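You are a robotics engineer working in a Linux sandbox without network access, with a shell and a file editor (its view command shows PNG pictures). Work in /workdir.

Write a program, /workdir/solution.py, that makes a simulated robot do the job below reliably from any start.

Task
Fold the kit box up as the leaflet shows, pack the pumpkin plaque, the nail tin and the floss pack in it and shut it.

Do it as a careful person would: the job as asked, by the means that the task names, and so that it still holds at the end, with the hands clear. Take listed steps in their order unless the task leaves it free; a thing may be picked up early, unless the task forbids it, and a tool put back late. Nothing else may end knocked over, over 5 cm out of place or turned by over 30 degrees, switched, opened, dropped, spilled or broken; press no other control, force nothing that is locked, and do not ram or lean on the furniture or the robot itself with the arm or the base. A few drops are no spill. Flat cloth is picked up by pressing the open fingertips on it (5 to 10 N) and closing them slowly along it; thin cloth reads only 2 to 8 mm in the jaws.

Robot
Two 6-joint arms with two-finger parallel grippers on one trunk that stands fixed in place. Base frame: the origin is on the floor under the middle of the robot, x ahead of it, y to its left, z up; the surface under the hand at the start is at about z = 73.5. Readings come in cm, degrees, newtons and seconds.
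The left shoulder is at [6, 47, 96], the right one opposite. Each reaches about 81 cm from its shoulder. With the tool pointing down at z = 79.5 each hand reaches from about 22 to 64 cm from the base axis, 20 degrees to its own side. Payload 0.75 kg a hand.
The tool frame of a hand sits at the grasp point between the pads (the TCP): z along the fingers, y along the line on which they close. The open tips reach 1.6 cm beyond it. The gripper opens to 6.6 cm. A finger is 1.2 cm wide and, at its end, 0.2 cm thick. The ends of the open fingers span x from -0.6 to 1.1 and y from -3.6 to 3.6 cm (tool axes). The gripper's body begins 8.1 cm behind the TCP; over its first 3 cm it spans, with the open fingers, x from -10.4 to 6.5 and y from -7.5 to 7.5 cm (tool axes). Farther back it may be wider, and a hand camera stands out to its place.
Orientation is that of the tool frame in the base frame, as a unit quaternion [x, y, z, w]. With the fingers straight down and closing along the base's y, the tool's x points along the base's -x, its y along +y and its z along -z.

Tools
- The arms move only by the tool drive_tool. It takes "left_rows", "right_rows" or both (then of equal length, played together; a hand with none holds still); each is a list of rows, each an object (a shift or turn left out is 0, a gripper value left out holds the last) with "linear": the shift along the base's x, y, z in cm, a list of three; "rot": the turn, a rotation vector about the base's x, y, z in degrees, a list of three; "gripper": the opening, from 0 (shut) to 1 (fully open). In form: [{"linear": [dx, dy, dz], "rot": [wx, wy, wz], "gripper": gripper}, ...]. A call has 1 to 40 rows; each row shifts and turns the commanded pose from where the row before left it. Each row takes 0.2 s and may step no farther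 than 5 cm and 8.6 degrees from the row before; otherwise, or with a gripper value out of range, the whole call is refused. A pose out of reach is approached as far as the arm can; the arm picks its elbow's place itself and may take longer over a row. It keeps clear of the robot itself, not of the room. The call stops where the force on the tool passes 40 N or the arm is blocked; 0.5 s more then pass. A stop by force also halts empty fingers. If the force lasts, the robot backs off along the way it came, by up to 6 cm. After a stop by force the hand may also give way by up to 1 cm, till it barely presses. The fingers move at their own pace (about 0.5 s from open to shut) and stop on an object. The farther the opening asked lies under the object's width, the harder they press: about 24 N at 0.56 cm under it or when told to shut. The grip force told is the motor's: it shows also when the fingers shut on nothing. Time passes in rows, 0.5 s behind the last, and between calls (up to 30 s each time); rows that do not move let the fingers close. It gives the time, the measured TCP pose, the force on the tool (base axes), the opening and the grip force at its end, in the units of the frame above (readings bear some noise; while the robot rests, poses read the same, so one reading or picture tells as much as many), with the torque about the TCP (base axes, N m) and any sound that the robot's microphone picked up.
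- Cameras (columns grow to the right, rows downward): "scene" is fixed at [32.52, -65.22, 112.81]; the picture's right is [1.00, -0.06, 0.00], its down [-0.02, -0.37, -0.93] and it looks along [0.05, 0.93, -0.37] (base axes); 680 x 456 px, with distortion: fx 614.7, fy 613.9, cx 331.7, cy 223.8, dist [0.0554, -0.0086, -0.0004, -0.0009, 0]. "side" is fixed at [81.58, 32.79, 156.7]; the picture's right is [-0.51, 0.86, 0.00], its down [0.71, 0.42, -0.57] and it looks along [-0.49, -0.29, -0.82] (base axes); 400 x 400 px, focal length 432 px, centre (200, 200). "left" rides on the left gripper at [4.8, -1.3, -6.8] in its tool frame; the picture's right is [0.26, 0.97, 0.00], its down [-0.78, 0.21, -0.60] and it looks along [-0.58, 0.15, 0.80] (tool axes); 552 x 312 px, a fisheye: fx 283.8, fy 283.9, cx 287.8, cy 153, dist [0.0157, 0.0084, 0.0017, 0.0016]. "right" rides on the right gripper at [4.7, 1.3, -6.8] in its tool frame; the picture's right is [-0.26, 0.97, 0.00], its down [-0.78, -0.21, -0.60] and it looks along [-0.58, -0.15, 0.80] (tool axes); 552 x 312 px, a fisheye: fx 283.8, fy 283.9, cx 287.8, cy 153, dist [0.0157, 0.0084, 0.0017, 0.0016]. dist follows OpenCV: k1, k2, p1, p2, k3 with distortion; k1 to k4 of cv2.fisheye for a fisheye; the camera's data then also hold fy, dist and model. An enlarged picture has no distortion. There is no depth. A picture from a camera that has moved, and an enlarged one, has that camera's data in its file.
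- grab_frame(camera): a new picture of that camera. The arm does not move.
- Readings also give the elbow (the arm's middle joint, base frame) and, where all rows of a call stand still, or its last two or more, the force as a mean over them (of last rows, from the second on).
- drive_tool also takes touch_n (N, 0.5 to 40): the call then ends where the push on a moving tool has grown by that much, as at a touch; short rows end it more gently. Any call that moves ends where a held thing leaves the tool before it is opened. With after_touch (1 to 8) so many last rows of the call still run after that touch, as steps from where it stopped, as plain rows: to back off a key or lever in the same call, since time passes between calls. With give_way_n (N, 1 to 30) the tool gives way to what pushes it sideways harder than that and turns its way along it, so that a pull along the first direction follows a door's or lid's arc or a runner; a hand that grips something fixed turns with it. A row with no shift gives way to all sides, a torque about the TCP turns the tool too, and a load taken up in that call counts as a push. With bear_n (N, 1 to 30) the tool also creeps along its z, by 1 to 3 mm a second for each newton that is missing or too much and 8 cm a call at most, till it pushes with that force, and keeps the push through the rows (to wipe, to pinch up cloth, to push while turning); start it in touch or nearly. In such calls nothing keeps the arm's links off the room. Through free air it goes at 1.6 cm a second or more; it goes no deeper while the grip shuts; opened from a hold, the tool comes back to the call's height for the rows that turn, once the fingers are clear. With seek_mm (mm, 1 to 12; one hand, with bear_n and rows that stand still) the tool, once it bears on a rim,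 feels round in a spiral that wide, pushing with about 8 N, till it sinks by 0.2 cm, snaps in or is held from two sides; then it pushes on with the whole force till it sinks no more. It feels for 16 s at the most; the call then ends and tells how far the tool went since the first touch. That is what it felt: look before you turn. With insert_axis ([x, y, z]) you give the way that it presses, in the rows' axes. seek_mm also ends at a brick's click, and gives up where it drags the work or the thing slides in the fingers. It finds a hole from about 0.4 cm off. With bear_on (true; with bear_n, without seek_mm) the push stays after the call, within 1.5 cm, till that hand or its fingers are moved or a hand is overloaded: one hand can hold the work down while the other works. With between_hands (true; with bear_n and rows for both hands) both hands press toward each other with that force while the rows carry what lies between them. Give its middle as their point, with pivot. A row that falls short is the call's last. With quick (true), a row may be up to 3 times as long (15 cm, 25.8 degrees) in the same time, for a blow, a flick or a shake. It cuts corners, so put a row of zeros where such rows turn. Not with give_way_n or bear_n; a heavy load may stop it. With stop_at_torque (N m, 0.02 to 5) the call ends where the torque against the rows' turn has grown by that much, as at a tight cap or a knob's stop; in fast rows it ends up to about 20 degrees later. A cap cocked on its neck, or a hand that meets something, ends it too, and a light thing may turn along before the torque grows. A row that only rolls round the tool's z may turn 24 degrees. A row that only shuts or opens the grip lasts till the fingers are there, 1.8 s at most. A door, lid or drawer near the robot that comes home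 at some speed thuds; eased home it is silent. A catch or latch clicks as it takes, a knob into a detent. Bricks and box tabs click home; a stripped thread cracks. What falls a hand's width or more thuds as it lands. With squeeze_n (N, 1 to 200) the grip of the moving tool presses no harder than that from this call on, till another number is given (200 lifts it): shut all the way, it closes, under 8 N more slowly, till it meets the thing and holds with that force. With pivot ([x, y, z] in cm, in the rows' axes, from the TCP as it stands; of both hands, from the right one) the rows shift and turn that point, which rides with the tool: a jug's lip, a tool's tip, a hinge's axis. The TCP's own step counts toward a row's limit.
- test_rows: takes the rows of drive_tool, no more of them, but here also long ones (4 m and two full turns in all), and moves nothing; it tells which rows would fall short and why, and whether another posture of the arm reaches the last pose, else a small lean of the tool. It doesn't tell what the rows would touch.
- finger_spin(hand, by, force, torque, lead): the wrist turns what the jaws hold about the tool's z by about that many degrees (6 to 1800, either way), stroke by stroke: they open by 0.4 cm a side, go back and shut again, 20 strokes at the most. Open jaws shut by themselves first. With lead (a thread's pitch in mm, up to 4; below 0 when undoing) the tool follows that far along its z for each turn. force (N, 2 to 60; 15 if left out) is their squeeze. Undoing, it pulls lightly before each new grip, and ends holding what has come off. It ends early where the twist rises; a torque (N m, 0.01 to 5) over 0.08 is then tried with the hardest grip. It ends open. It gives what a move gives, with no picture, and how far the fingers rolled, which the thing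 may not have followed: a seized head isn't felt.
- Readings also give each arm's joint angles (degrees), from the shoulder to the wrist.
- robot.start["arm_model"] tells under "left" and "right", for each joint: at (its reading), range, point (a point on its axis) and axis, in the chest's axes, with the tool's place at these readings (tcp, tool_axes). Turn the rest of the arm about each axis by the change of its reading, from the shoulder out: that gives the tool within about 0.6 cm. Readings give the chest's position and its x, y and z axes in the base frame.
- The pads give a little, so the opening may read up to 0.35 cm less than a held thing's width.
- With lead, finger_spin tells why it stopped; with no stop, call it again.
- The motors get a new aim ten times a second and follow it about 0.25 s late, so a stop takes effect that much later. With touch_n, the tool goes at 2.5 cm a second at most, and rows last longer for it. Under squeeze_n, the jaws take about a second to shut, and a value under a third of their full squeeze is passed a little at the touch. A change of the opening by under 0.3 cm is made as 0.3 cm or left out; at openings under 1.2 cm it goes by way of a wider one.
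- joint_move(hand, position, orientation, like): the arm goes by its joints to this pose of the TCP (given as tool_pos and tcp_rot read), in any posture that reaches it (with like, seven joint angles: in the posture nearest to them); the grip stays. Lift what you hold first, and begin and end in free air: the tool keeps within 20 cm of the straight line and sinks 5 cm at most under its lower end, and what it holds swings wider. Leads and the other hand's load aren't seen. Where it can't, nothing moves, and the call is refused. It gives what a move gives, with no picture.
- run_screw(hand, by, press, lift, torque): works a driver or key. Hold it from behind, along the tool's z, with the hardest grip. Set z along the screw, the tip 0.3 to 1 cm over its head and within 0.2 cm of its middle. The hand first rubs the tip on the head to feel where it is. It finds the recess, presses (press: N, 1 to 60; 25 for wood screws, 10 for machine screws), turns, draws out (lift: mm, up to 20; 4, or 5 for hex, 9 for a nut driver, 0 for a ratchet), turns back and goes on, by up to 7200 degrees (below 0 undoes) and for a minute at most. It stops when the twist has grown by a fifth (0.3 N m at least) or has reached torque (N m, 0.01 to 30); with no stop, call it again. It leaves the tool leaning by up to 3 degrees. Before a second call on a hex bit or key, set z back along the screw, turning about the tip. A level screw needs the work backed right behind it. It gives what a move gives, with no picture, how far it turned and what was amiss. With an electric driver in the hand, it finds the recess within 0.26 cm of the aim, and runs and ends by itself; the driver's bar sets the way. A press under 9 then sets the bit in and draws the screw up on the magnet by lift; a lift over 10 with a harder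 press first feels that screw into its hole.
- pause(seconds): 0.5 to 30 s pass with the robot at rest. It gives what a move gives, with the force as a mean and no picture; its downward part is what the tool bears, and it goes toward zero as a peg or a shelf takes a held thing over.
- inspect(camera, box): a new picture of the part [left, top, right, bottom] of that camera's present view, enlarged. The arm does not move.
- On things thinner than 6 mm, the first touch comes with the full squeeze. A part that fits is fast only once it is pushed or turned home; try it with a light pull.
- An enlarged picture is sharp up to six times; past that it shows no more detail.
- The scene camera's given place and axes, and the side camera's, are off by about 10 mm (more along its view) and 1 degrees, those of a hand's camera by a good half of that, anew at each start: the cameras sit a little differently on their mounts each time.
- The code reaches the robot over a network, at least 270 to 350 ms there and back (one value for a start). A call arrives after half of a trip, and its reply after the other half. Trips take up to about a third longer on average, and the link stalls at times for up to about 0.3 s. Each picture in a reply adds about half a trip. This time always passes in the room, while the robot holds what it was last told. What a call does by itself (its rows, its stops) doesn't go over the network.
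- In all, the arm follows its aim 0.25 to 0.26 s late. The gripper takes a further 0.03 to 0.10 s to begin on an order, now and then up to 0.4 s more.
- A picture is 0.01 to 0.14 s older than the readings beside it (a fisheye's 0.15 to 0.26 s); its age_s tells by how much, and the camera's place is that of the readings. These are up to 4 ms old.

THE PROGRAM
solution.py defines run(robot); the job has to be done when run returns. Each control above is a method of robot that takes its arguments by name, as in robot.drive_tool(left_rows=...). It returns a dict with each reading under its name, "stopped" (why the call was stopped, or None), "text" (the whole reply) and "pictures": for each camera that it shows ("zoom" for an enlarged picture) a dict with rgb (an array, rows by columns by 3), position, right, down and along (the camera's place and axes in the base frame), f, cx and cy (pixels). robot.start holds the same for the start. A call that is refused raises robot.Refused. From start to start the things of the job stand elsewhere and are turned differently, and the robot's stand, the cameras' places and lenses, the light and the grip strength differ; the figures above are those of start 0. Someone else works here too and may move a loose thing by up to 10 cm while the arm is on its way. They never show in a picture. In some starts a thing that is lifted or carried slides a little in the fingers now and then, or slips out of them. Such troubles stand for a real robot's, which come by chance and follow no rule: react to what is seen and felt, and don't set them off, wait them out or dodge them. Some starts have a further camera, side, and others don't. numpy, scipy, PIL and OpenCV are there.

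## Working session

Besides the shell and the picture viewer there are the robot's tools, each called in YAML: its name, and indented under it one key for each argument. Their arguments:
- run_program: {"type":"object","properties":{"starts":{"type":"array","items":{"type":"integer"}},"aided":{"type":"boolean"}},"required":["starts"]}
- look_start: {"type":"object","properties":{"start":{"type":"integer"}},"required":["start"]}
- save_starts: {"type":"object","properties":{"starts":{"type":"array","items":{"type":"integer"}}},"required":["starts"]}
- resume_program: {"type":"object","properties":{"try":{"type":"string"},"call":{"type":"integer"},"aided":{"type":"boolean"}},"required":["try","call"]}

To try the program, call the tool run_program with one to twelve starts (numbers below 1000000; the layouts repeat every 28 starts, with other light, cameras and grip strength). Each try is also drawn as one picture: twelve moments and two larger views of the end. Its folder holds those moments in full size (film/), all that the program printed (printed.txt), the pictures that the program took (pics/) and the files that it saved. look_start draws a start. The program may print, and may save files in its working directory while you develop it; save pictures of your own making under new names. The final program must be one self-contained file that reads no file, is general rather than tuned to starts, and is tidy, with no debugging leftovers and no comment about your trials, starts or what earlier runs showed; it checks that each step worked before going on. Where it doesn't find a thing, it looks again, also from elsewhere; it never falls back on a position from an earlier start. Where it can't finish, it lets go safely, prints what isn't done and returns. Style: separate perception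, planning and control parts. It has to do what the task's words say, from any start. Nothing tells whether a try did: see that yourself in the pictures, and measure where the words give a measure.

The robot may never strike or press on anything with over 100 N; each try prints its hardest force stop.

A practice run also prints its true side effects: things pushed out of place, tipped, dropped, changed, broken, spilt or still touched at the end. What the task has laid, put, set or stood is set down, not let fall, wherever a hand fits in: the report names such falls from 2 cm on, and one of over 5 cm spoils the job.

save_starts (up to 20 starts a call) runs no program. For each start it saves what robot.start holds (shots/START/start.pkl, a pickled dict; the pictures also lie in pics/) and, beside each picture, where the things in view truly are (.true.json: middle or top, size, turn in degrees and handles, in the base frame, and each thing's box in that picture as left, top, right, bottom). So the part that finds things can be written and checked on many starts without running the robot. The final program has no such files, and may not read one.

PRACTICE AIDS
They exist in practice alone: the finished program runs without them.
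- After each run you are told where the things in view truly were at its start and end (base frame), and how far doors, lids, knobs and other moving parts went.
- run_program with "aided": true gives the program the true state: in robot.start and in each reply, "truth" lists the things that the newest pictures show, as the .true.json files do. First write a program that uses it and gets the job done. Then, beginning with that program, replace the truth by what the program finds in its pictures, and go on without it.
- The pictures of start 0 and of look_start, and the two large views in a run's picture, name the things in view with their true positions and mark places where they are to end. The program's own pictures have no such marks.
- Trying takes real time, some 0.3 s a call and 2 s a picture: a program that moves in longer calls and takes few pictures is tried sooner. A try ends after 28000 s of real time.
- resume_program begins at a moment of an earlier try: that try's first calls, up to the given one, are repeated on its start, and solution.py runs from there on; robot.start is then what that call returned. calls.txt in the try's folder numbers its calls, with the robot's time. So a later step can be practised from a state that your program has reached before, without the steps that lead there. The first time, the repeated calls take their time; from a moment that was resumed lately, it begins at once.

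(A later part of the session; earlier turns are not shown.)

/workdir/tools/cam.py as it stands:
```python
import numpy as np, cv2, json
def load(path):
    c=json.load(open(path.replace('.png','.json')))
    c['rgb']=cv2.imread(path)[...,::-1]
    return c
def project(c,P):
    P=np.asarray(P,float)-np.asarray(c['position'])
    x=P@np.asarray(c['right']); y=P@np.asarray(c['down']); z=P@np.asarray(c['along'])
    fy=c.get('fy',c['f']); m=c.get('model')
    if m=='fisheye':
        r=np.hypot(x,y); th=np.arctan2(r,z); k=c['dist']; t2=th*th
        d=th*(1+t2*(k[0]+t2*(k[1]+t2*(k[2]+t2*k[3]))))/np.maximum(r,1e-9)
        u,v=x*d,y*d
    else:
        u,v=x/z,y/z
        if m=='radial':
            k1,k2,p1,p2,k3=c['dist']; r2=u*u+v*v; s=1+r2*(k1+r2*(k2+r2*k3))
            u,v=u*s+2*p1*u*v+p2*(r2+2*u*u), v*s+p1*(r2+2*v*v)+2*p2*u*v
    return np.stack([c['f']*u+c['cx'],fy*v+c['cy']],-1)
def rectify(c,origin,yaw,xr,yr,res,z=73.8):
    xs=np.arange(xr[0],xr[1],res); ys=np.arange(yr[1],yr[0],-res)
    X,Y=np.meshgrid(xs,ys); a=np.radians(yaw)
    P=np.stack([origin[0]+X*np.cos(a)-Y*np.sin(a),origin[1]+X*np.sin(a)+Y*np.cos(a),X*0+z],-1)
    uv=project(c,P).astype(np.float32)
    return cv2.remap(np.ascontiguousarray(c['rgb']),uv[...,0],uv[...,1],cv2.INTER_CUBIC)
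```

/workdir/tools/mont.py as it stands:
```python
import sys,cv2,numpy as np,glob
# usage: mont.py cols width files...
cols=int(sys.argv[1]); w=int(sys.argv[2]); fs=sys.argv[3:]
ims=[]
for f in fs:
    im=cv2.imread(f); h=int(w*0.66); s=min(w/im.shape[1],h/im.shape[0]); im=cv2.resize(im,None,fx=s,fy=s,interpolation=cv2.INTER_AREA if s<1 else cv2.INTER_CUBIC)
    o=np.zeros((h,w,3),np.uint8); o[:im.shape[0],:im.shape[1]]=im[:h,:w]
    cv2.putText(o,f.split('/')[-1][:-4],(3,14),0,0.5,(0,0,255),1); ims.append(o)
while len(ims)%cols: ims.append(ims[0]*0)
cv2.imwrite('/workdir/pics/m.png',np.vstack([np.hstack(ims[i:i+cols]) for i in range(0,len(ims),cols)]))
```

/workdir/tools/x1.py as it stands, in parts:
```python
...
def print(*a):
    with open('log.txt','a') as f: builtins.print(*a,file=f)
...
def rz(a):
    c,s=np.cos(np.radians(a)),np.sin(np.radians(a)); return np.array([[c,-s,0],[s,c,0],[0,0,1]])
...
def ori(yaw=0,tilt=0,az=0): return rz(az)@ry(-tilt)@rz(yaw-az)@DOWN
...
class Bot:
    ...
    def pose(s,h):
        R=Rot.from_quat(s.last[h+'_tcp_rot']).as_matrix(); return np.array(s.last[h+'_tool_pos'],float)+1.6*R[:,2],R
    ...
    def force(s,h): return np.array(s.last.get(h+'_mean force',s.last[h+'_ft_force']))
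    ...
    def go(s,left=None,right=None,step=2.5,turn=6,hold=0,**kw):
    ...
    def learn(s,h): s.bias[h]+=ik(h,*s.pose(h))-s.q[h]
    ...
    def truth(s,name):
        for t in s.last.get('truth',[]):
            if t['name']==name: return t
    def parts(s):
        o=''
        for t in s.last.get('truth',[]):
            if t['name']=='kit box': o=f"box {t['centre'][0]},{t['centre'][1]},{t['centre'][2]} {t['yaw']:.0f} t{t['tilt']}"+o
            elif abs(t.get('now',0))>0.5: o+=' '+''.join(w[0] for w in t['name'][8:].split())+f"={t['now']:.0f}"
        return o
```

run_program:
  starts: [0]
  aided: true

```text
start 0: the program ran to its end; ended at 46 s after 20 calls; force stops 0; side effects: none; picture: runs/014_start0/film.png
truly, at the start (base frame, cm): kit box middle [43.6, 11.3, 73.6], turned -8.0 degrees; pumpkin plaque middle [51.8, -13.0, 74.3], turned 15.0 degrees; kit box inside top [43.7, 11.5, 73.8], turned -8.0 degrees; nail tin middle [25.9, -10.8, 74.3], turned -17.0 degrees; floss pack middle [38.0, -11.8, 74.3], turned -117.0 degrees; string pin middle [38.8, -18.6, 75.9], turned -90.0 degrees; string pin middle [34.8, -18.6, 75.9], turned -90.0 degrees; string pin middle [42.8, -18.6, 75.9], turned -90.0 degrees; string pin middle [38.8, -23.4, 75.9], turned -90.0 degrees; string pin middle [30.8, -18.6, 75.9], turned -90.0 degrees; string pin middle [34.8, -23.4, 75.9], turned -90.0 degrees; string pin middle [42.8, -23.4, 75.9], turned -90.0 degrees; string pin middle [30.8, -23.4, 75.9], turned -90.0 degrees; string pin middle [26.8, -18.6, 75.9], turned -90.0 degrees; pin holder middle [34.8, -21.0, 74.5], turned -90.0 degrees; string pin middle [26.8, -23.4, 75.9], turned -90.0 degrees
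truly, at the end (base frame, cm): kit box middle [46.4, 10.8, 73.7], turned -5.0 degrees; pumpkin plaque middle [51.8, -13.0, 74.3], turned 15.0 degrees; kit box inside top [46.4, 11.0, 73.8], turned -5.0 degrees; nail tin middle [25.9, -10.8, 74.3], turned -17.0 degrees; floss pack middle [38.0, -11.8, 74.3], turned -117.0 degrees; kit box left side middle [36.2, 11.8, 73.7], turned to 0.0 degrees (shut 90.0, open 0.0); kit box left back ear middle [37.1, 22.0, 73.7], turned to 0.3 degrees (shut 90.0, open 0.0); kit box left front ear middle [35.2, 1.6, 73.7], turned to 0.1 degrees (shut 90.0, open 0.0); kit box back wall middle [47.4, 21.1, 73.7], turned to 0.0 degrees (shut 90.0, open 0.0); kit box front wall middle [45.5, 0.5, 73.7], turned to 0.0 degrees (shut 90.0, open 0.0); kit box wall top middle [45.2, -2.4, 73.7], turned to -0.0 degrees (shut 90.0, open 0.0); kit box inner wall middle [44.9, -5.4, 73.7], turned to -0.0 degrees (shut 90.0, open 0.0); kit box left lid wing middle [39.2, 32.0, 73.7], turned to 0.0 degrees (shut 90.0, open 0.0); kit box right side middle [56.7, 9.9, 73.7], turned to -0.0 degrees (shut 90.0, open 0.0); kit box lid middle [48.3, 30.9, 73.7], turned to -0.0 degrees (shut 90.0, open 0.0); kit box right back ear middle [57.6, 20.1, 73.7], turned to 0.1 degrees (shut 90.0, open 0.0)
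truly, parts that move: kit box left side turns from 90 (shut) to 0 (open) degrees: -0 at the start, -0 to 2.7 on the way, 0 at the end; kit box left front ear turns from 90 (shut) to 0 (open) degrees: -0 at the start, -0 to 0.1 on the way, 0.1 at the end; kit box left back ear turns from 90 (shut) to 0 (open) degrees: 0 at the start, 0 to 0.3 on the way, 0.3 at the end; kit box front wall turns from 90 (shut) to 0 (open) degrees: -0 at the start, -0 to -0 on the way, 0 at the end; kit box back wall turns from 90 (shut) to 0 (open) degrees: -0 at the start, -0 to 0.1 on the way, 0 at the end; kit box wall top turns from 90 (shut) to 0 (open) degrees: -0 at the start, -0 to -0 on the way, -0 at the end; kit box inner wall turns from 90 (shut) to 0 (open) degrees: -0 at the start, -0 to -0 on the way, -0 at the end; kit box right side turns from 90 (shut) to 0 (open) degrees: -0 at the start, -0 to -0 on the way, -0 at the end
```

```bash
cd /workdir; d=$(ls -d runs/* | tail -1); cut -c1-170 $d/log.txt;  python3 tools/mont.py 4 450 $(ls $d/pics/*.png | tail -n +5 | head -8)
```

```text
 l des [33.7  12.69 74.55] err [0.13 0.09 0.03] drot [0.1 0.1 0.3] F [ 0.8 -0.6  1. ] box 43.6,11.3,73.6 -8 t0
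 l des [33.7  12.69 73.85] err [ 0.   -0.06  0.  ] drot [-0.1 -0.1  0.1] F [ 0.4 -0.7  1.3] box 43.6,11.3,73.6 -8 t0
 l des [33.7  12.69 73.65] err [ 0.   -0.06  0.13] drot [-0.1 -0.1  0.1] F [0.  0.3 3.2] box 43.6,11.3,73.6 -8 t0
 l des [33.7  12.69 73.45] err [ 0.   -0.06  0.32] drot [-0.1 -0.1  0.1] F [-1.3  2.5 10.6] box 43.6,11.3,73.6 -8 t0
 l des [33.7  12.69 73.25] err [ 0.02 -0.12  0.52] drot [-0.1 -0.2 -0.8] F [-3.1  4.2 13.8] box 43.6,11.3,73.6 -8 t0
 l des [33.7  12.69 73.25] err [-0.3  -0.08  0.46] drot [ 0.1  0.1 -1.7] F [-6.3  7.8 22.1] box 43.6,11.3,73.6 -8 t0
5.9 4.8
0 l des [34.04 12.64 73.4 ] err [-0.28 -0.38  0.34] drot [-0.3 -0.4 -0.5] F [-3.5  2.9  8.7] box 44.0,11.2,73.6 -7 t0
5.42 5.4
3 l des [34.29 12.61 73.54] err [-0.33 -0.56  0.37] drot [-0.6 -0.4 -0.6] F [-2.3  1.6 11.3] box 44.4,11.0,73.6 -7 t0 ls=3
5.1 5.5
6 l des [34.45 12.59 73.67] err [-0.12 -0.49  0.36] drot [-0.7 -0.6 -0.9] F [-1.6  1.4  4.6] box 44.1,11.1,73.6 -8 t0
3.49 0.6
10 l des [35.26 12.47 73.7 ] err [-0.17 -0.36  0.29] drot [-0.6 -0.4 -0.4] F [0.3 0.8 1.4] box 43.5,11.3,73.6 -9 t0
0.0 19.0
open l des [35.26 12.47 73.7 ] err [-0.32 -0.73  0.69] drot [-0.6 -0.5 -0.5] F [-4.5  2.8 10.8] box 46.4,10.8,73.7 -5 t0
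up l des [35.26 12.47 81.8 ] err [-0.3  -0.06 -0.11] drot [ 0.1 -0.1 -0.4] F [-0.2  0.  -2.2] box 46.4,10.8,73.7 -5 t0
box 46.4,10.8,73.7 -5 t0
```

```bash
cd /workdir
python3 - <<'E'
import sys; sys.path.insert(0,'tools')
from cam import *
out=[]
for n,x0,y,z0 in(('003',34.15,-14.07-3.3,95.5),('007',33.79,-14.16,95.1),('017',33.91,-13.96,88.41)):
    c=load(f'runs/005_start0/pics/{n}_zoom.png')
    X,Z=np.meshgrid(np.arange(-6,6,0.02),np.arange(10,-2,-0.02))
    uv=project(c,np.stack([X+x0,X*0+y,Z+z0],-1)).astype(np.float32)
    im=cv2.remap(np.ascontiguousarray(c['rgb'][...,::-1]),uv[...,0],uv[...,1],cv2.INTER_CUBIC)
    im=(255*(im/255.)**0.6).astype(np.uint8)
    im[::50,::4]=(0,0,255); im[::4,::50]=(0,0,255); out.append(im)
cv2.imwrite('pics/m.png',np.hstack(out))
E
```

```text
(no output)
```

View /workdir/pics/m.png

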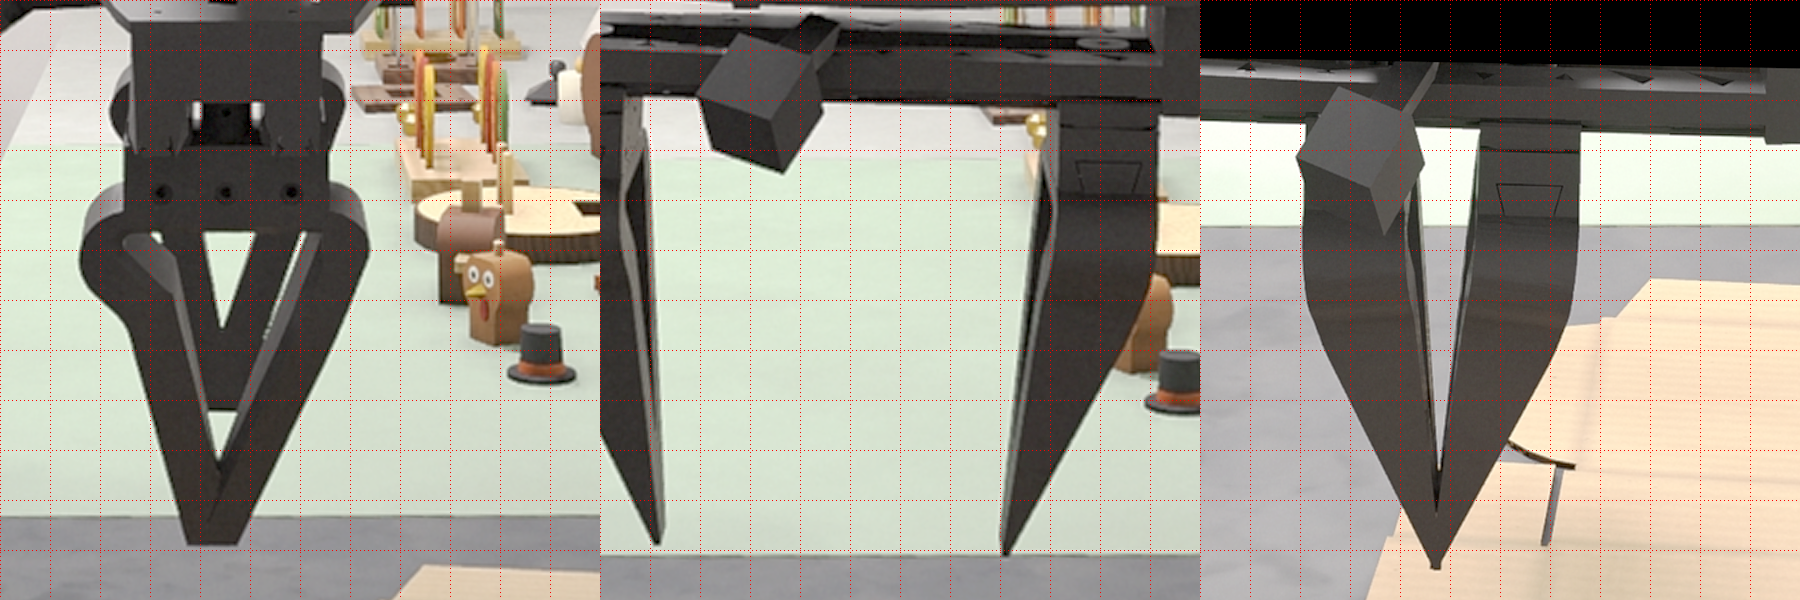

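```bash
cd /workdir && ls && ls tools runs && cat tools/x1.py
```

```text
notes
pics
runs
shots
solution.py
start0
tools
runs:
003_start12
004_start0
005_start0
006_start12
007_start0
008_start0
009_start0
010_start0
011_start12
011_start16
011_start21
012_start0
013_start0
014_start0

tools:
an1.py
cam.py
e.py
mont.py
x0.py
x1.py
import numpy as np, pickle, cv2, builtins
from scipy.spatial.transform import Rotation as Rot
np.set_printoptions(precision=2,suppress=True,linewidth=200)
def print(*a):
    with open('log.txt','a') as f: builtins.print(*a,file=f)
DOWN=np.diag([-1.,1,-1]); UP=np.array([0,0,1.])
def rz(a):
    c,s=np.cos(np.radians(a)),np.sin(np.radians(a)); return np.array([[c,-s,0],[s,c,0],[0,0,1]])
def ry(a):
    c,s=np.cos(np.radians(a)),np.sin(np.radians(a)); return np.array([[c,0,s],[0,1,0],[-s,0,c]])
def ori(yaw=0,tilt=0,az=0): return rz(az)@ry(-tilt)@rz(yaw-az)@DOWN
def ik(h,tip,R):
    s=1 if h=='right' else -1
    w=np.asarray(tip,float)-R[:,2]*21.6-[6,-47*s,96]
    az=np.degrees(np.arctan2(w[1],w[0])); r=np.hypot(w[0],w[1]); d=np.linalg.norm(w)
    if d>60.55: return None
    a=np.degrees(np.arccos((30.59**2+d*d-900)/(2*30.59*d))); b=np.degrees(np.arccos((900+d*d-30.59**2)/(60*d)))
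    e=np.degrees(np.arctan2(r,w[2])); q2=e-a-11.23; fore=e+b
    M=(rz(az)@ry(fore)).T@R
    q6=np.degrees(np.arccos(M[2,2])); q5=np.degrees(np.arctan2(M[1,2],M[0,2])); q7=np.degrees(np.arctan2(M[2,1],-M[2,0]))
    return np.array([s*az,q2,fore-q2,s*q5,q6,s*q7])
def fk(h,q):
    s=1 if h=='right' else -1
    A=rz(s*q[0]); R=A@ry(q[1]+q[2])@rz(s*q[3])@ry(q[4])@rz(s*q[5])
    return np.array([6,-47*s,96])+A@(ry(q[1]+11.23)@UP*30.59+ry(q[1]+q[2])@UP*30)+R[:,2]*21.6,R
HALF=np.array([0.02,0.75,0.38,0.1,0.2,0.1])
def sag(q):
    r=30.59*np.sin(np.radians(q[1]+11.23))+30*np.sin(np.radians(q[1]+q[2]))
    return np.array([0,0.0245*r,0.42*np.sin(np.radians(q[1]+q[2])),0,0.08,0])
class Bot:
    def __init__(s,robot):
        s.r=robot; s.last=robot.start; s.cmd={}; s.des={}; s.q={}; s.sg={}; s.bias={}
        for h in('left','right'):
            tip,R=s.pose(h); p=tip-R[:,2]*1.6+[0,0,1.5]
            s.last=robot.joint_move(hand=h,position=p.tolist(),orientation=Rot.from_matrix(R).as_quat().tolist())
            s.cmd[h]=(p,R); s.des[h]=s.pose(h); s.q[h]=ik(h,*s.des[h]); s.sg[h]=np.zeros(6); s.bias[h]=np.zeros(6)
    def pose(s,h):
        R=Rot.from_quat(s.last[h+'_tcp_rot']).as_matrix(); return np.array(s.last[h+'_tool_pos'],float)+1.6*R[:,2],R
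    def tip(s,h): return s.pose(h)[0]
    def force(s,h): return np.array(s.last.get(h+'_mean force',s.last[h+'_ft_force']))
    def rows(s,h,way,step,turn):
        out=[]
        for w in way:
            t0,R0=s.des[h]; tip,R1=np.array(w[0],float),w[1]; g=w[2] if len(w)>2 else None
            rv=Rot.from_matrix(R1@R0.T).as_rotvec()
            n=max(1,int(np.ceil(max(np.linalg.norm(tip-t0)/step,np.degrees(np.linalg.norm(rv))/turn)-1e-6)))
            for i in range(1,n+1):
                s.des[h]=(t0+(tip-t0)*i/n,Rot.from_rotvec(rv*i/n).as_matrix()@R0)
                q=ik(h,*s.des[h]); assert q is not None,('reach',h,s.des[h][0])
                s.sg[h]=np.clip(s.sg[h]+(q-s.q[h])/0.06,-1,1); s.q[h]=q
                tn,Rn=fk(h,q-sag(q)+HALF*s.sg[h]-s.bias[h]); pn=tn-1.6*Rn[:,2]; p,R=s.cmd[h]
                row={'linear':(pn-p).tolist(),'rot':np.degrees(Rot.from_matrix(Rn@R.T).as_rotvec()).tolist()}
                if g is not None: row['gripper']=float(g)
                out.append(row); s.cmd[h]=(pn,Rn)
        return out
    def go(s,left=None,right=None,step=2.5,turn=6,hold=0,**kw):
        rr={h:s.rows(h,w,step,turn) for h,w in(('left',left),('right',right)) if w}
        n=max(len(v) for v in rr.values())+hold
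        for v in rr.values(): v+=[{'linear':[0,0,0]}]*(n-len(v))
        for i in range(0,n,40):
            s.last=s.r.drive_tool(**{h+'_rows':v[i:i+40] for h,v in rr.items()},**kw)
            for k in s.last:
                if 'out of reach' in k: print('!!',k[:20],s.last[k][:150])
            if s.last['stopped']:
                print('STOP',s.last['stopped'][:90])
                for h in rr:
                    t,R=s.des[h]=s.pose(h); s.cmd[h]=(t-1.6*R[:,2],R); s.q[h]=ik(h,t,R)
                break
        return s.last
    def learn(s,h): s.bias[h]+=ik(h,*s.pose(h))-s.q[h]
    def press(s,h,f,dz=0.15,nmax=25):
        f0=s.force(h)[2]
        for i in range(nmax):
            t,R=s.des[h]; s.go(**{h:[(t-[0,0,dz],R)]},hold=1)
            if s.force(h)[2]-f0>f: break
    def show(s,h,tag=''):
        p,R=s.pose(h)
        print(tag,h[0],'des',s.des[h][0],'err',p-s.des[h][0],'drot',np.degrees(Rot.from_matrix(R@s.des[h][1].T).as_rotvec()).round(1),'F',s.force(h).round(1),s.parts())
    def truth(s,name):
        for t in s.last.get('truth',[]):
            if t['name']==name: return t
    def parts(s):
        o=''
        for t in s.last.get('truth',[]):
            if t['name']=='kit box': o=f"box {t['centre'][0]},{t['centre'][1]},{t['centre'][2]} {t['yaw']:.0f} t{t['tilt']}"+o
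            elif abs(t.get('now',0))>0.5: o+=' '+''.join(w[0] for w in t['name'][8:].split())+f"={t['now']:.0f}"
        return o
```

```bash
cd /workdir && cat tools/e.py && cat tools/cam.py && cat tools/mont.py
```

```text
def run(robot):
    b=Bot(robot)
    t=b.truth('kit box'); yaw=t['yaw']; c=np.r_[t['centre'][:2],73.5]
    B=lambda x,y,z:c+rz(yaw)@np.array([x,y,z])
    def W(x,z,phi,w=6.6,y=0):   # inner tip at (x,z); hand leans to +x by phi
        R=ori(yaw-90,phi,yaw+180)
        return (B(x,y,z)-R[:,1]*w/2,R)
    b.go(left=[W(-6.7,12,0)+(1,)],right=[([35,-30,100],ori())])
    b.go(left=[W(-6.7,1.2,-2.6)],hold=2); b.show('left'); b.learn('left')
    for z in(0.5,0.3,0.1,-0.1): b.go(left=[W(-6.7,z,-2.6)],hold=2); b.show('left')
    robot.grab_frame(camera='left')
    b.go(left=[W(-6.7,-0.1,-2.6)+(0,)],hold=6,squeeze_n=7); b.show('left'); print(b.last['left_grip_width'],b.last['left_grip_force'])
    robot.grab_frame(camera='left')
    for phi in(0,3,6,10,15,20,25,30,35,40):
        w=b.last['left_grip_width']
        b.go(left=[W(-6.7,-0.1,phi,w)],hold=1,turn=1.5); b.show('left',phi); print(b.last['left_grip_width'],b.last['left_grip_force'])
        if w<4: break
    robot.grab_frame(camera='left');robot.grab_frame(camera='scene')
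    b.go(left=[W(-6.7,-0.1,phi,w)+(1,)],hold=3); b.show('left','open')
    b.go(left=[W(-6.7,8,phi,w)],hold=3); b.show('left','up')
    b.last=robot.pause(seconds=10); print(b.parts())
import numpy as np, cv2, json
def load(path):
    c=json.load(open(path.replace('.png','.json')))
    c['rgb']=cv2.imread(path)[...,::-1]
    return c
def project(c,P):
    P=np.asarray(P,float)-np.asarray(c['position'])
    x=P@np.asarray(c['right']); y=P@np.asarray(c['down']); z=P@np.asarray(c['along'])
    fy=c.get('fy',c['f']); m=c.get('model')
    if m=='fisheye':
        r=np.hypot(x,y); th=np.arctan2(r,z); k=c['dist']; t2=th*th
        d=th*(1+t2*(k[0]+t2*(k[1]+t2*(k[2]+t2*k[3]))))/np.maximum(r,1e-9)
        u,v=x*d,y*d
    else:
        u,v=x/z,y/z
        if m=='radial':
            k1,k2,p1,p2,k3=c['dist']; r2=u*u+v*v; s=1+r2*(k1+r2*(k2+r2*k3))
            u,v=u*s+2*p1*u*v+p2*(r2+2*u*u), v*s+p1*(r2+2*v*v)+2*p2*u*v
    return np.stack([c['f']*u+c['cx'],fy*v+c['cy']],-1)
def rectify(c,origin,yaw,xr,yr,res,z=73.8):
    xs=np.arange(xr[0],xr[1],res); ys=np.arange(yr[1],yr[0],-res)
    X,Y=np.meshgrid(xs,ys); a=np.radians(yaw)
    P=np.stack([origin[0]+X*np.cos(a)-Y*np.sin(a),origin[1]+X*np.sin(a)+Y*np.cos(a),X*0+z],-1)
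    uv=project(c,P).astype(np.float32)
    return cv2.remap(np.ascontiguousarray(c['rgb']),uv[...,0],uv[...,1],cv2.INTER_CUBIC)
import sys,cv2,numpy as np,glob
# usage: mont.py cols width files...
cols=int(sys.argv[1]); w=int(sys.argv[2]); fs=sys.argv[3:]
ims=[]
for f in fs:
    im=cv2.imread(f); h=int(w*0.66); s=min(w/im.shape[1],h/im.shape[0]); im=cv2.resize(im,None,fx=s,fy=s,interpolation=cv2.INTER_AREA if s<1 else cv2.INTER_CUBIC)
    o=np.zeros((h,w,3),np.uint8); o[:im.shape[0],:im.shape[1]]=im[:h,:w]
    cv2.putText(o,f.split('/')[-1][:-4],(3,14),0,0.5,(0,0,255),1); ims.append(o)
while len(ims)%cols: ims.append(ims[0]*0)
cv2.imwrite('/workdir/pics/m.png',np.vstack([np.hstack(ims[i:i+cols]) for i in range(0,len(ims),cols)]))
```

```bash
cd /workdir && ls start0/pics pics && ls runs/014_start0 runs/014_start0/* && cat runs/014_start0/log.txt
```

```text
pics:
g.png
leaf.png
m.png
m_left0.png
m_left1.png
m_right0.png
m_right1.png
m_scene0.png
m_scene1.png
rect.png

start0/pics:
000_left.json
000_left.png
000_right.json
000_right.png
000_scene.json
000_scene.png
000_side.json
000_side.png
runs/014_start0/calls.txt
runs/014_start0/film.png
runs/014_start0/log.txt
runs/014_start0/printed.txt
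runs/014_start0/solution.py

runs/014_start0:
calls.txt
film
film.png
log.txt
pics
printed.txt
solution.py

runs/014_start0/film:
00_0s.png
01_6s.png
02_6s.png
03_11s.png
04_22s.png
05_22s.png
06_28s.png
07_28s.png
08_31s.png
09_46s.png
10_46s.png
11_46s.png

runs/014_start0/pics:
000_left.json
000_left.png
000_right.json
000_right.png
000_scene.json
000_scene.png
000_side.json
000_side.png
011_left.json
011_left.png
014_left.json
014_left.png
020_left.json
020_left.png
021_scene.json
021_scene.png
 l des [33.7  12.69 74.55] err [0.13 0.09 0.03] drot [0.1 0.1 0.3] F [ 0.8 -0.6  1. ] box 43.6,11.3,73.6 -8 t0
 l des [33.7  12.69 73.85] err [ 0.   -0.06  0.  ] drot [-0.1 -0.1  0.1] F [ 0.4 -0.7  1.3] box 43.6,11.3,73.6 -8 t0
 l des [33.7  12.69 73.65] err [ 0.   -0.06  0.13] drot [-0.1 -0.1  0.1] F [0.  0.3 3.2] box 43.6,11.3,73.6 -8 t0
 l des [33.7  12.69 73.45] err [ 0.   -0.06  0.32] drot [-0.1 -0.1  0.1] F [-1.3  2.5 10.6] box 43.6,11.3,73.6 -8 t0
 l des [33.7  12.69 73.25] err [ 0.02 -0.12  0.52] drot [-0.1 -0.2 -0.8] F [-3.1  4.2 13.8] box 43.6,11.3,73.6 -8 t0
 l des [33.7  12.69 73.25] err [-0.3  -0.08  0.46] drot [ 0.1  0.1 -1.7] F [-6.3  7.8 22.1] box 43.6,11.3,73.6 -8 t0
5.9 4.8
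0 l des [34.04 12.64 73.4 ] err [-0.28 -0.38  0.34] drot [-0.3 -0.4 -0.5] F [-3.5  2.9  8.7] box 44.0,11.2,73.6 -7 t0
5.42 5.4
3 l des [34.29 12.61 73.54] err [-0.33 -0.56  0.37] drot [-0.6 -0.4 -0.6] F [-2.3  1.6 11.3] box 44.4,11.0,73.6 -7 t0 ls=3
5.1 5.5
6 l des [34.45 12.59 73.67] err [-0.12 -0.49  0.36] drot [-0.7 -0.6 -0.9] F [-1.6  1.4  4.6] box 44.1,11.1,73.6 -8 t0
3.49 0.6
10 l des [35.26 12.47 73.7 ] err [-0.17 -0.36  0.29] drot [-0.6 -0.4 -0.4] F [0.3 0.8 1.4] box 43.5,11.3,73.6 -9 t0
0.0 19.0
open l des [35.26 12.47 73.7 ] err [-0.32 -0.73  0.69] drot [-0.6 -0.5 -0.5] F [-4.5  2.8 10.8] box 46.4,10.8,73.7 -5 t0
up l des [35.26 12.47 81.8 ] err [-0.3  -0.06 -0.11] drot [ 0.1 -0.1 -0.4] F [-0.2  0.  -2.2] box 46.4,10.8,73.7 -5 t0
box 46.4,10.8,73.7 -5 t0
```

View /workdir/start0/pics/000_scene.png

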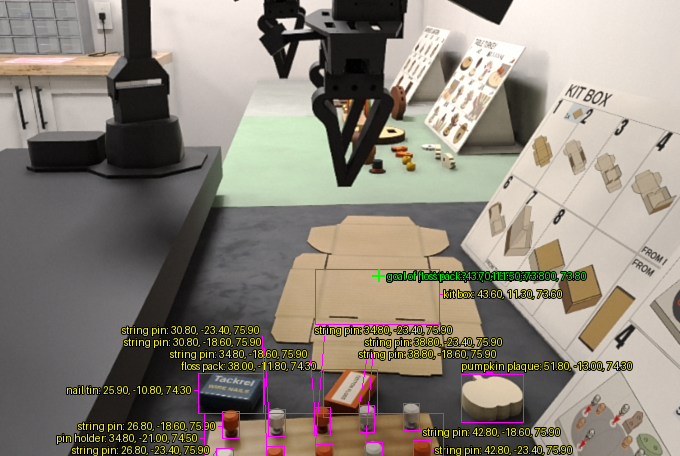

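View /workdir/start0/pics/000_left.png

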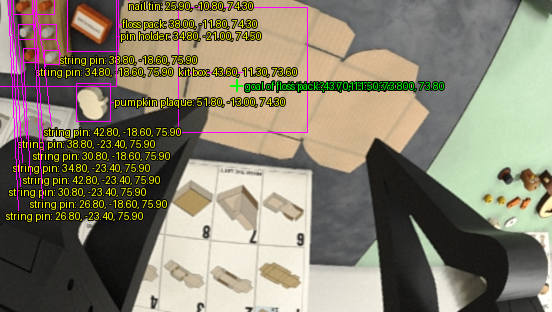

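```bash
cd /workdir && cat > tools/e.py <<'EOF'
def run(robot):
    b=Bot(robot)
    t=b.truth('kit box'); yaw=t['yaw']; c=np.r_[t['centre'][:2],73.5]
    B=lambda x,y,z:c+rz(yaw)@np.array([x,y,z])
    def W(x,z,phi,w=6.6,y=0):   # inner tip at (x,z); hand leans to +x by phi
        R=ori(yaw-90,phi,yaw+180)
        return (B(x,y,z)-R[:,1]*w/2,R)
    def st(tag):
        F=b.force('left'); T=np.array(b.last['left_ft_torque']); p,R=b.pose('left')
        Fb=rz(-yaw)@F; Tb=rz(-yaw)@T
        inner=rz(-yaw)@(p+R[:,1]*b.last['left_grip_width']/2-c)
        ph=np.degrees(np.arcsin(-R[2,1]))
        print(tag,'in',inner,'phi %.1f'%ph,'F',Fb.round(1),'T',Tb,'arm %.1f'%((-Tb[1]*100-1.6*Fb[0])/max(Fb[2],1)),'w',b.last['left_grip_width'],b.last['left_grip_force'],b.parts())
        return Fb,Tb
    b.go(left=[W(-6.9,12,6)+(1,)],right=[([35,-30,100],ori())])
    b.go(left=[W(-6.9,1.5,6)],hold=2); b.learn('left'); st('above')
    robot.grab_frame(camera='left')
    z=0.9
    while True:
        z-=0.15
        b.go(left=[W(-6.9,z,6)],hold=2); F,T=st('z %.2f'%z)
        if F[2]>18 or z<-1: break
    for phi in range(5,-10,-1):
        b.go(left=[W(-6.9,z,phi)],hold=2); st(phi)
    robot.grab_frame(camera='left')
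    for phi in range(-8,6,1):
        b.go(left=[W(-6.9,z,phi)],hold=2); st(phi)
EOF
cat tools/x1.py tools/e.py > solution.py
```

```text
(no output)
```

run_program:
  starts: [0]
  aided: true

```text
start 0: the program ran to its end; ended at 65 s after 44 calls; force stops 0; side effects: kit is still touched; picture: runs/015_start0/film.png
truly, at the start (base frame, cm): kit box middle [43.6, 11.3, 73.6], turned -8.0 degrees; pumpkin plaque middle [51.8, -13.0, 74.3], turned 15.0 degrees; kit box inside top [43.7, 11.5, 73.8], turned -8.0 degrees; nail tin middle [25.9, -10.8, 74.3], turned -17.0 degrees; floss pack middle [38.0, -11.8, 74.3], turned -117.0 degrees; string pin middle [38.8, -18.6, 75.9], turned -90.0 degrees; string pin middle [34.8, -18.6, 75.9], turned -90.0 degrees; string pin middle [42.8, -18.6, 75.9], turned -90.0 degrees; string pin middle [38.8, -23.4, 75.9], turned -90.0 degrees; string pin middle [30.8, -18.6, 75.9], turned -90.0 degrees; string pin middle [34.8, -23.4, 75.9], turned -90.0 degrees; string pin middle [42.8, -23.4, 75.9], turned -90.0 degrees; string pin middle [30.8, -23.4, 75.9], turned -90.0 degrees; string pin middle [26.8, -18.6, 75.9], turned -90.0 degrees; pin holder middle [34.8, -21.0, 74.5], turned -90.0 degrees; string pin middle [26.8, -23.4, 75.9], turned -90.0 degrees
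truly, at the end (base frame, cm): kit box middle [44.0, 11.0, 73.6], turned -7.0 degrees; pumpkin plaque middle [51.8, -13.0, 74.3], turned 15.0 degrees; kit box inside top [44.0, 11.2, 73.8], turned -7.0 degrees; nail tin middle [25.9, -10.8, 74.3], turned -17.0 degrees; floss pack middle [38.0, -11.8, 74.3], turned -117.0 degrees; kit box left side middle [33.7, 12.3, 73.7], turned to 0.0 degrees (shut 90.0, open 0.0); kit box left front ear middle [32.5, 2.1, 73.7], turned to 0.0 degrees (shut 90.0, open 0.0); kit box left back ear middle [35.0, 22.5, 73.7], turned to 0.0 degrees (shut 90.0, open 0.0); kit box front wall middle [42.7, 0.8, 73.7], turned to 0.0 degrees (shut 90.0, open 0.0); kit box back wall middle [45.3, 21.3, 73.6], turned to 0.0 degrees (shut 90.0, open 0.0); kit box wall top middle [42.3, -2.2, 73.7], turned to -0.0 degrees (shut 90.0, open 0.0); kit box inner wall middle [41.9, -5.1, 73.7], turned to -0.0 degrees (shut 90.0, open 0.0); kit box right side middle [54.2, 9.7, 73.7], turned to -0.0 degrees (shut 90.0, open 0.0); kit box left lid wing middle [37.4, 32.5, 73.7], turned to 0.0 degrees (shut 90.0, open 0.0); kit box right front ear middle [52.9, -0.4, 73.7], turned to 0.0 degrees (shut 90.0, open 0.0); kit box lid middle [46.5, 31.0, 73.7], turned to -0.0 degrees (shut 90.0, open 0.0)
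truly, parts that move: kit box left side turns from 90 (shut) to 0 (open) degrees: -0 at the start, -0 to -0 on the way, 0 at the end; kit box left front ear turns from 90 (shut) to 0 (open) degrees: -0 at the start, -0 to -0 on the way, 0 at the end; kit box left back ear turns from 90 (shut) to 0 (open) degrees: 0 at the start, 0 to 0 on the way, 0 at the end; kit box front wall turns from 90 (shut) to 0 (open) degrees: -0 at the start, -0 to -0 on the way, 0 at the end; kit box back wall turns from 90 (shut) to 0 (open) degrees: -0 at the start, -0 to -0 on the way, 0 at the end; kit box wall top turns from 90 (shut) to 0 (open) degrees: -0 at the start, -0 to -0 on the way, -0 at the end; kit box inner wall turns from 90 (shut) to 0 (open) degrees: -0 at the start, -0 to -0 on the way, -0 at the end; kit box right side turns from 90 (shut) to 0 (open) degrees: -0 at the start, -0 to -0 on the way, -0 at the end
```

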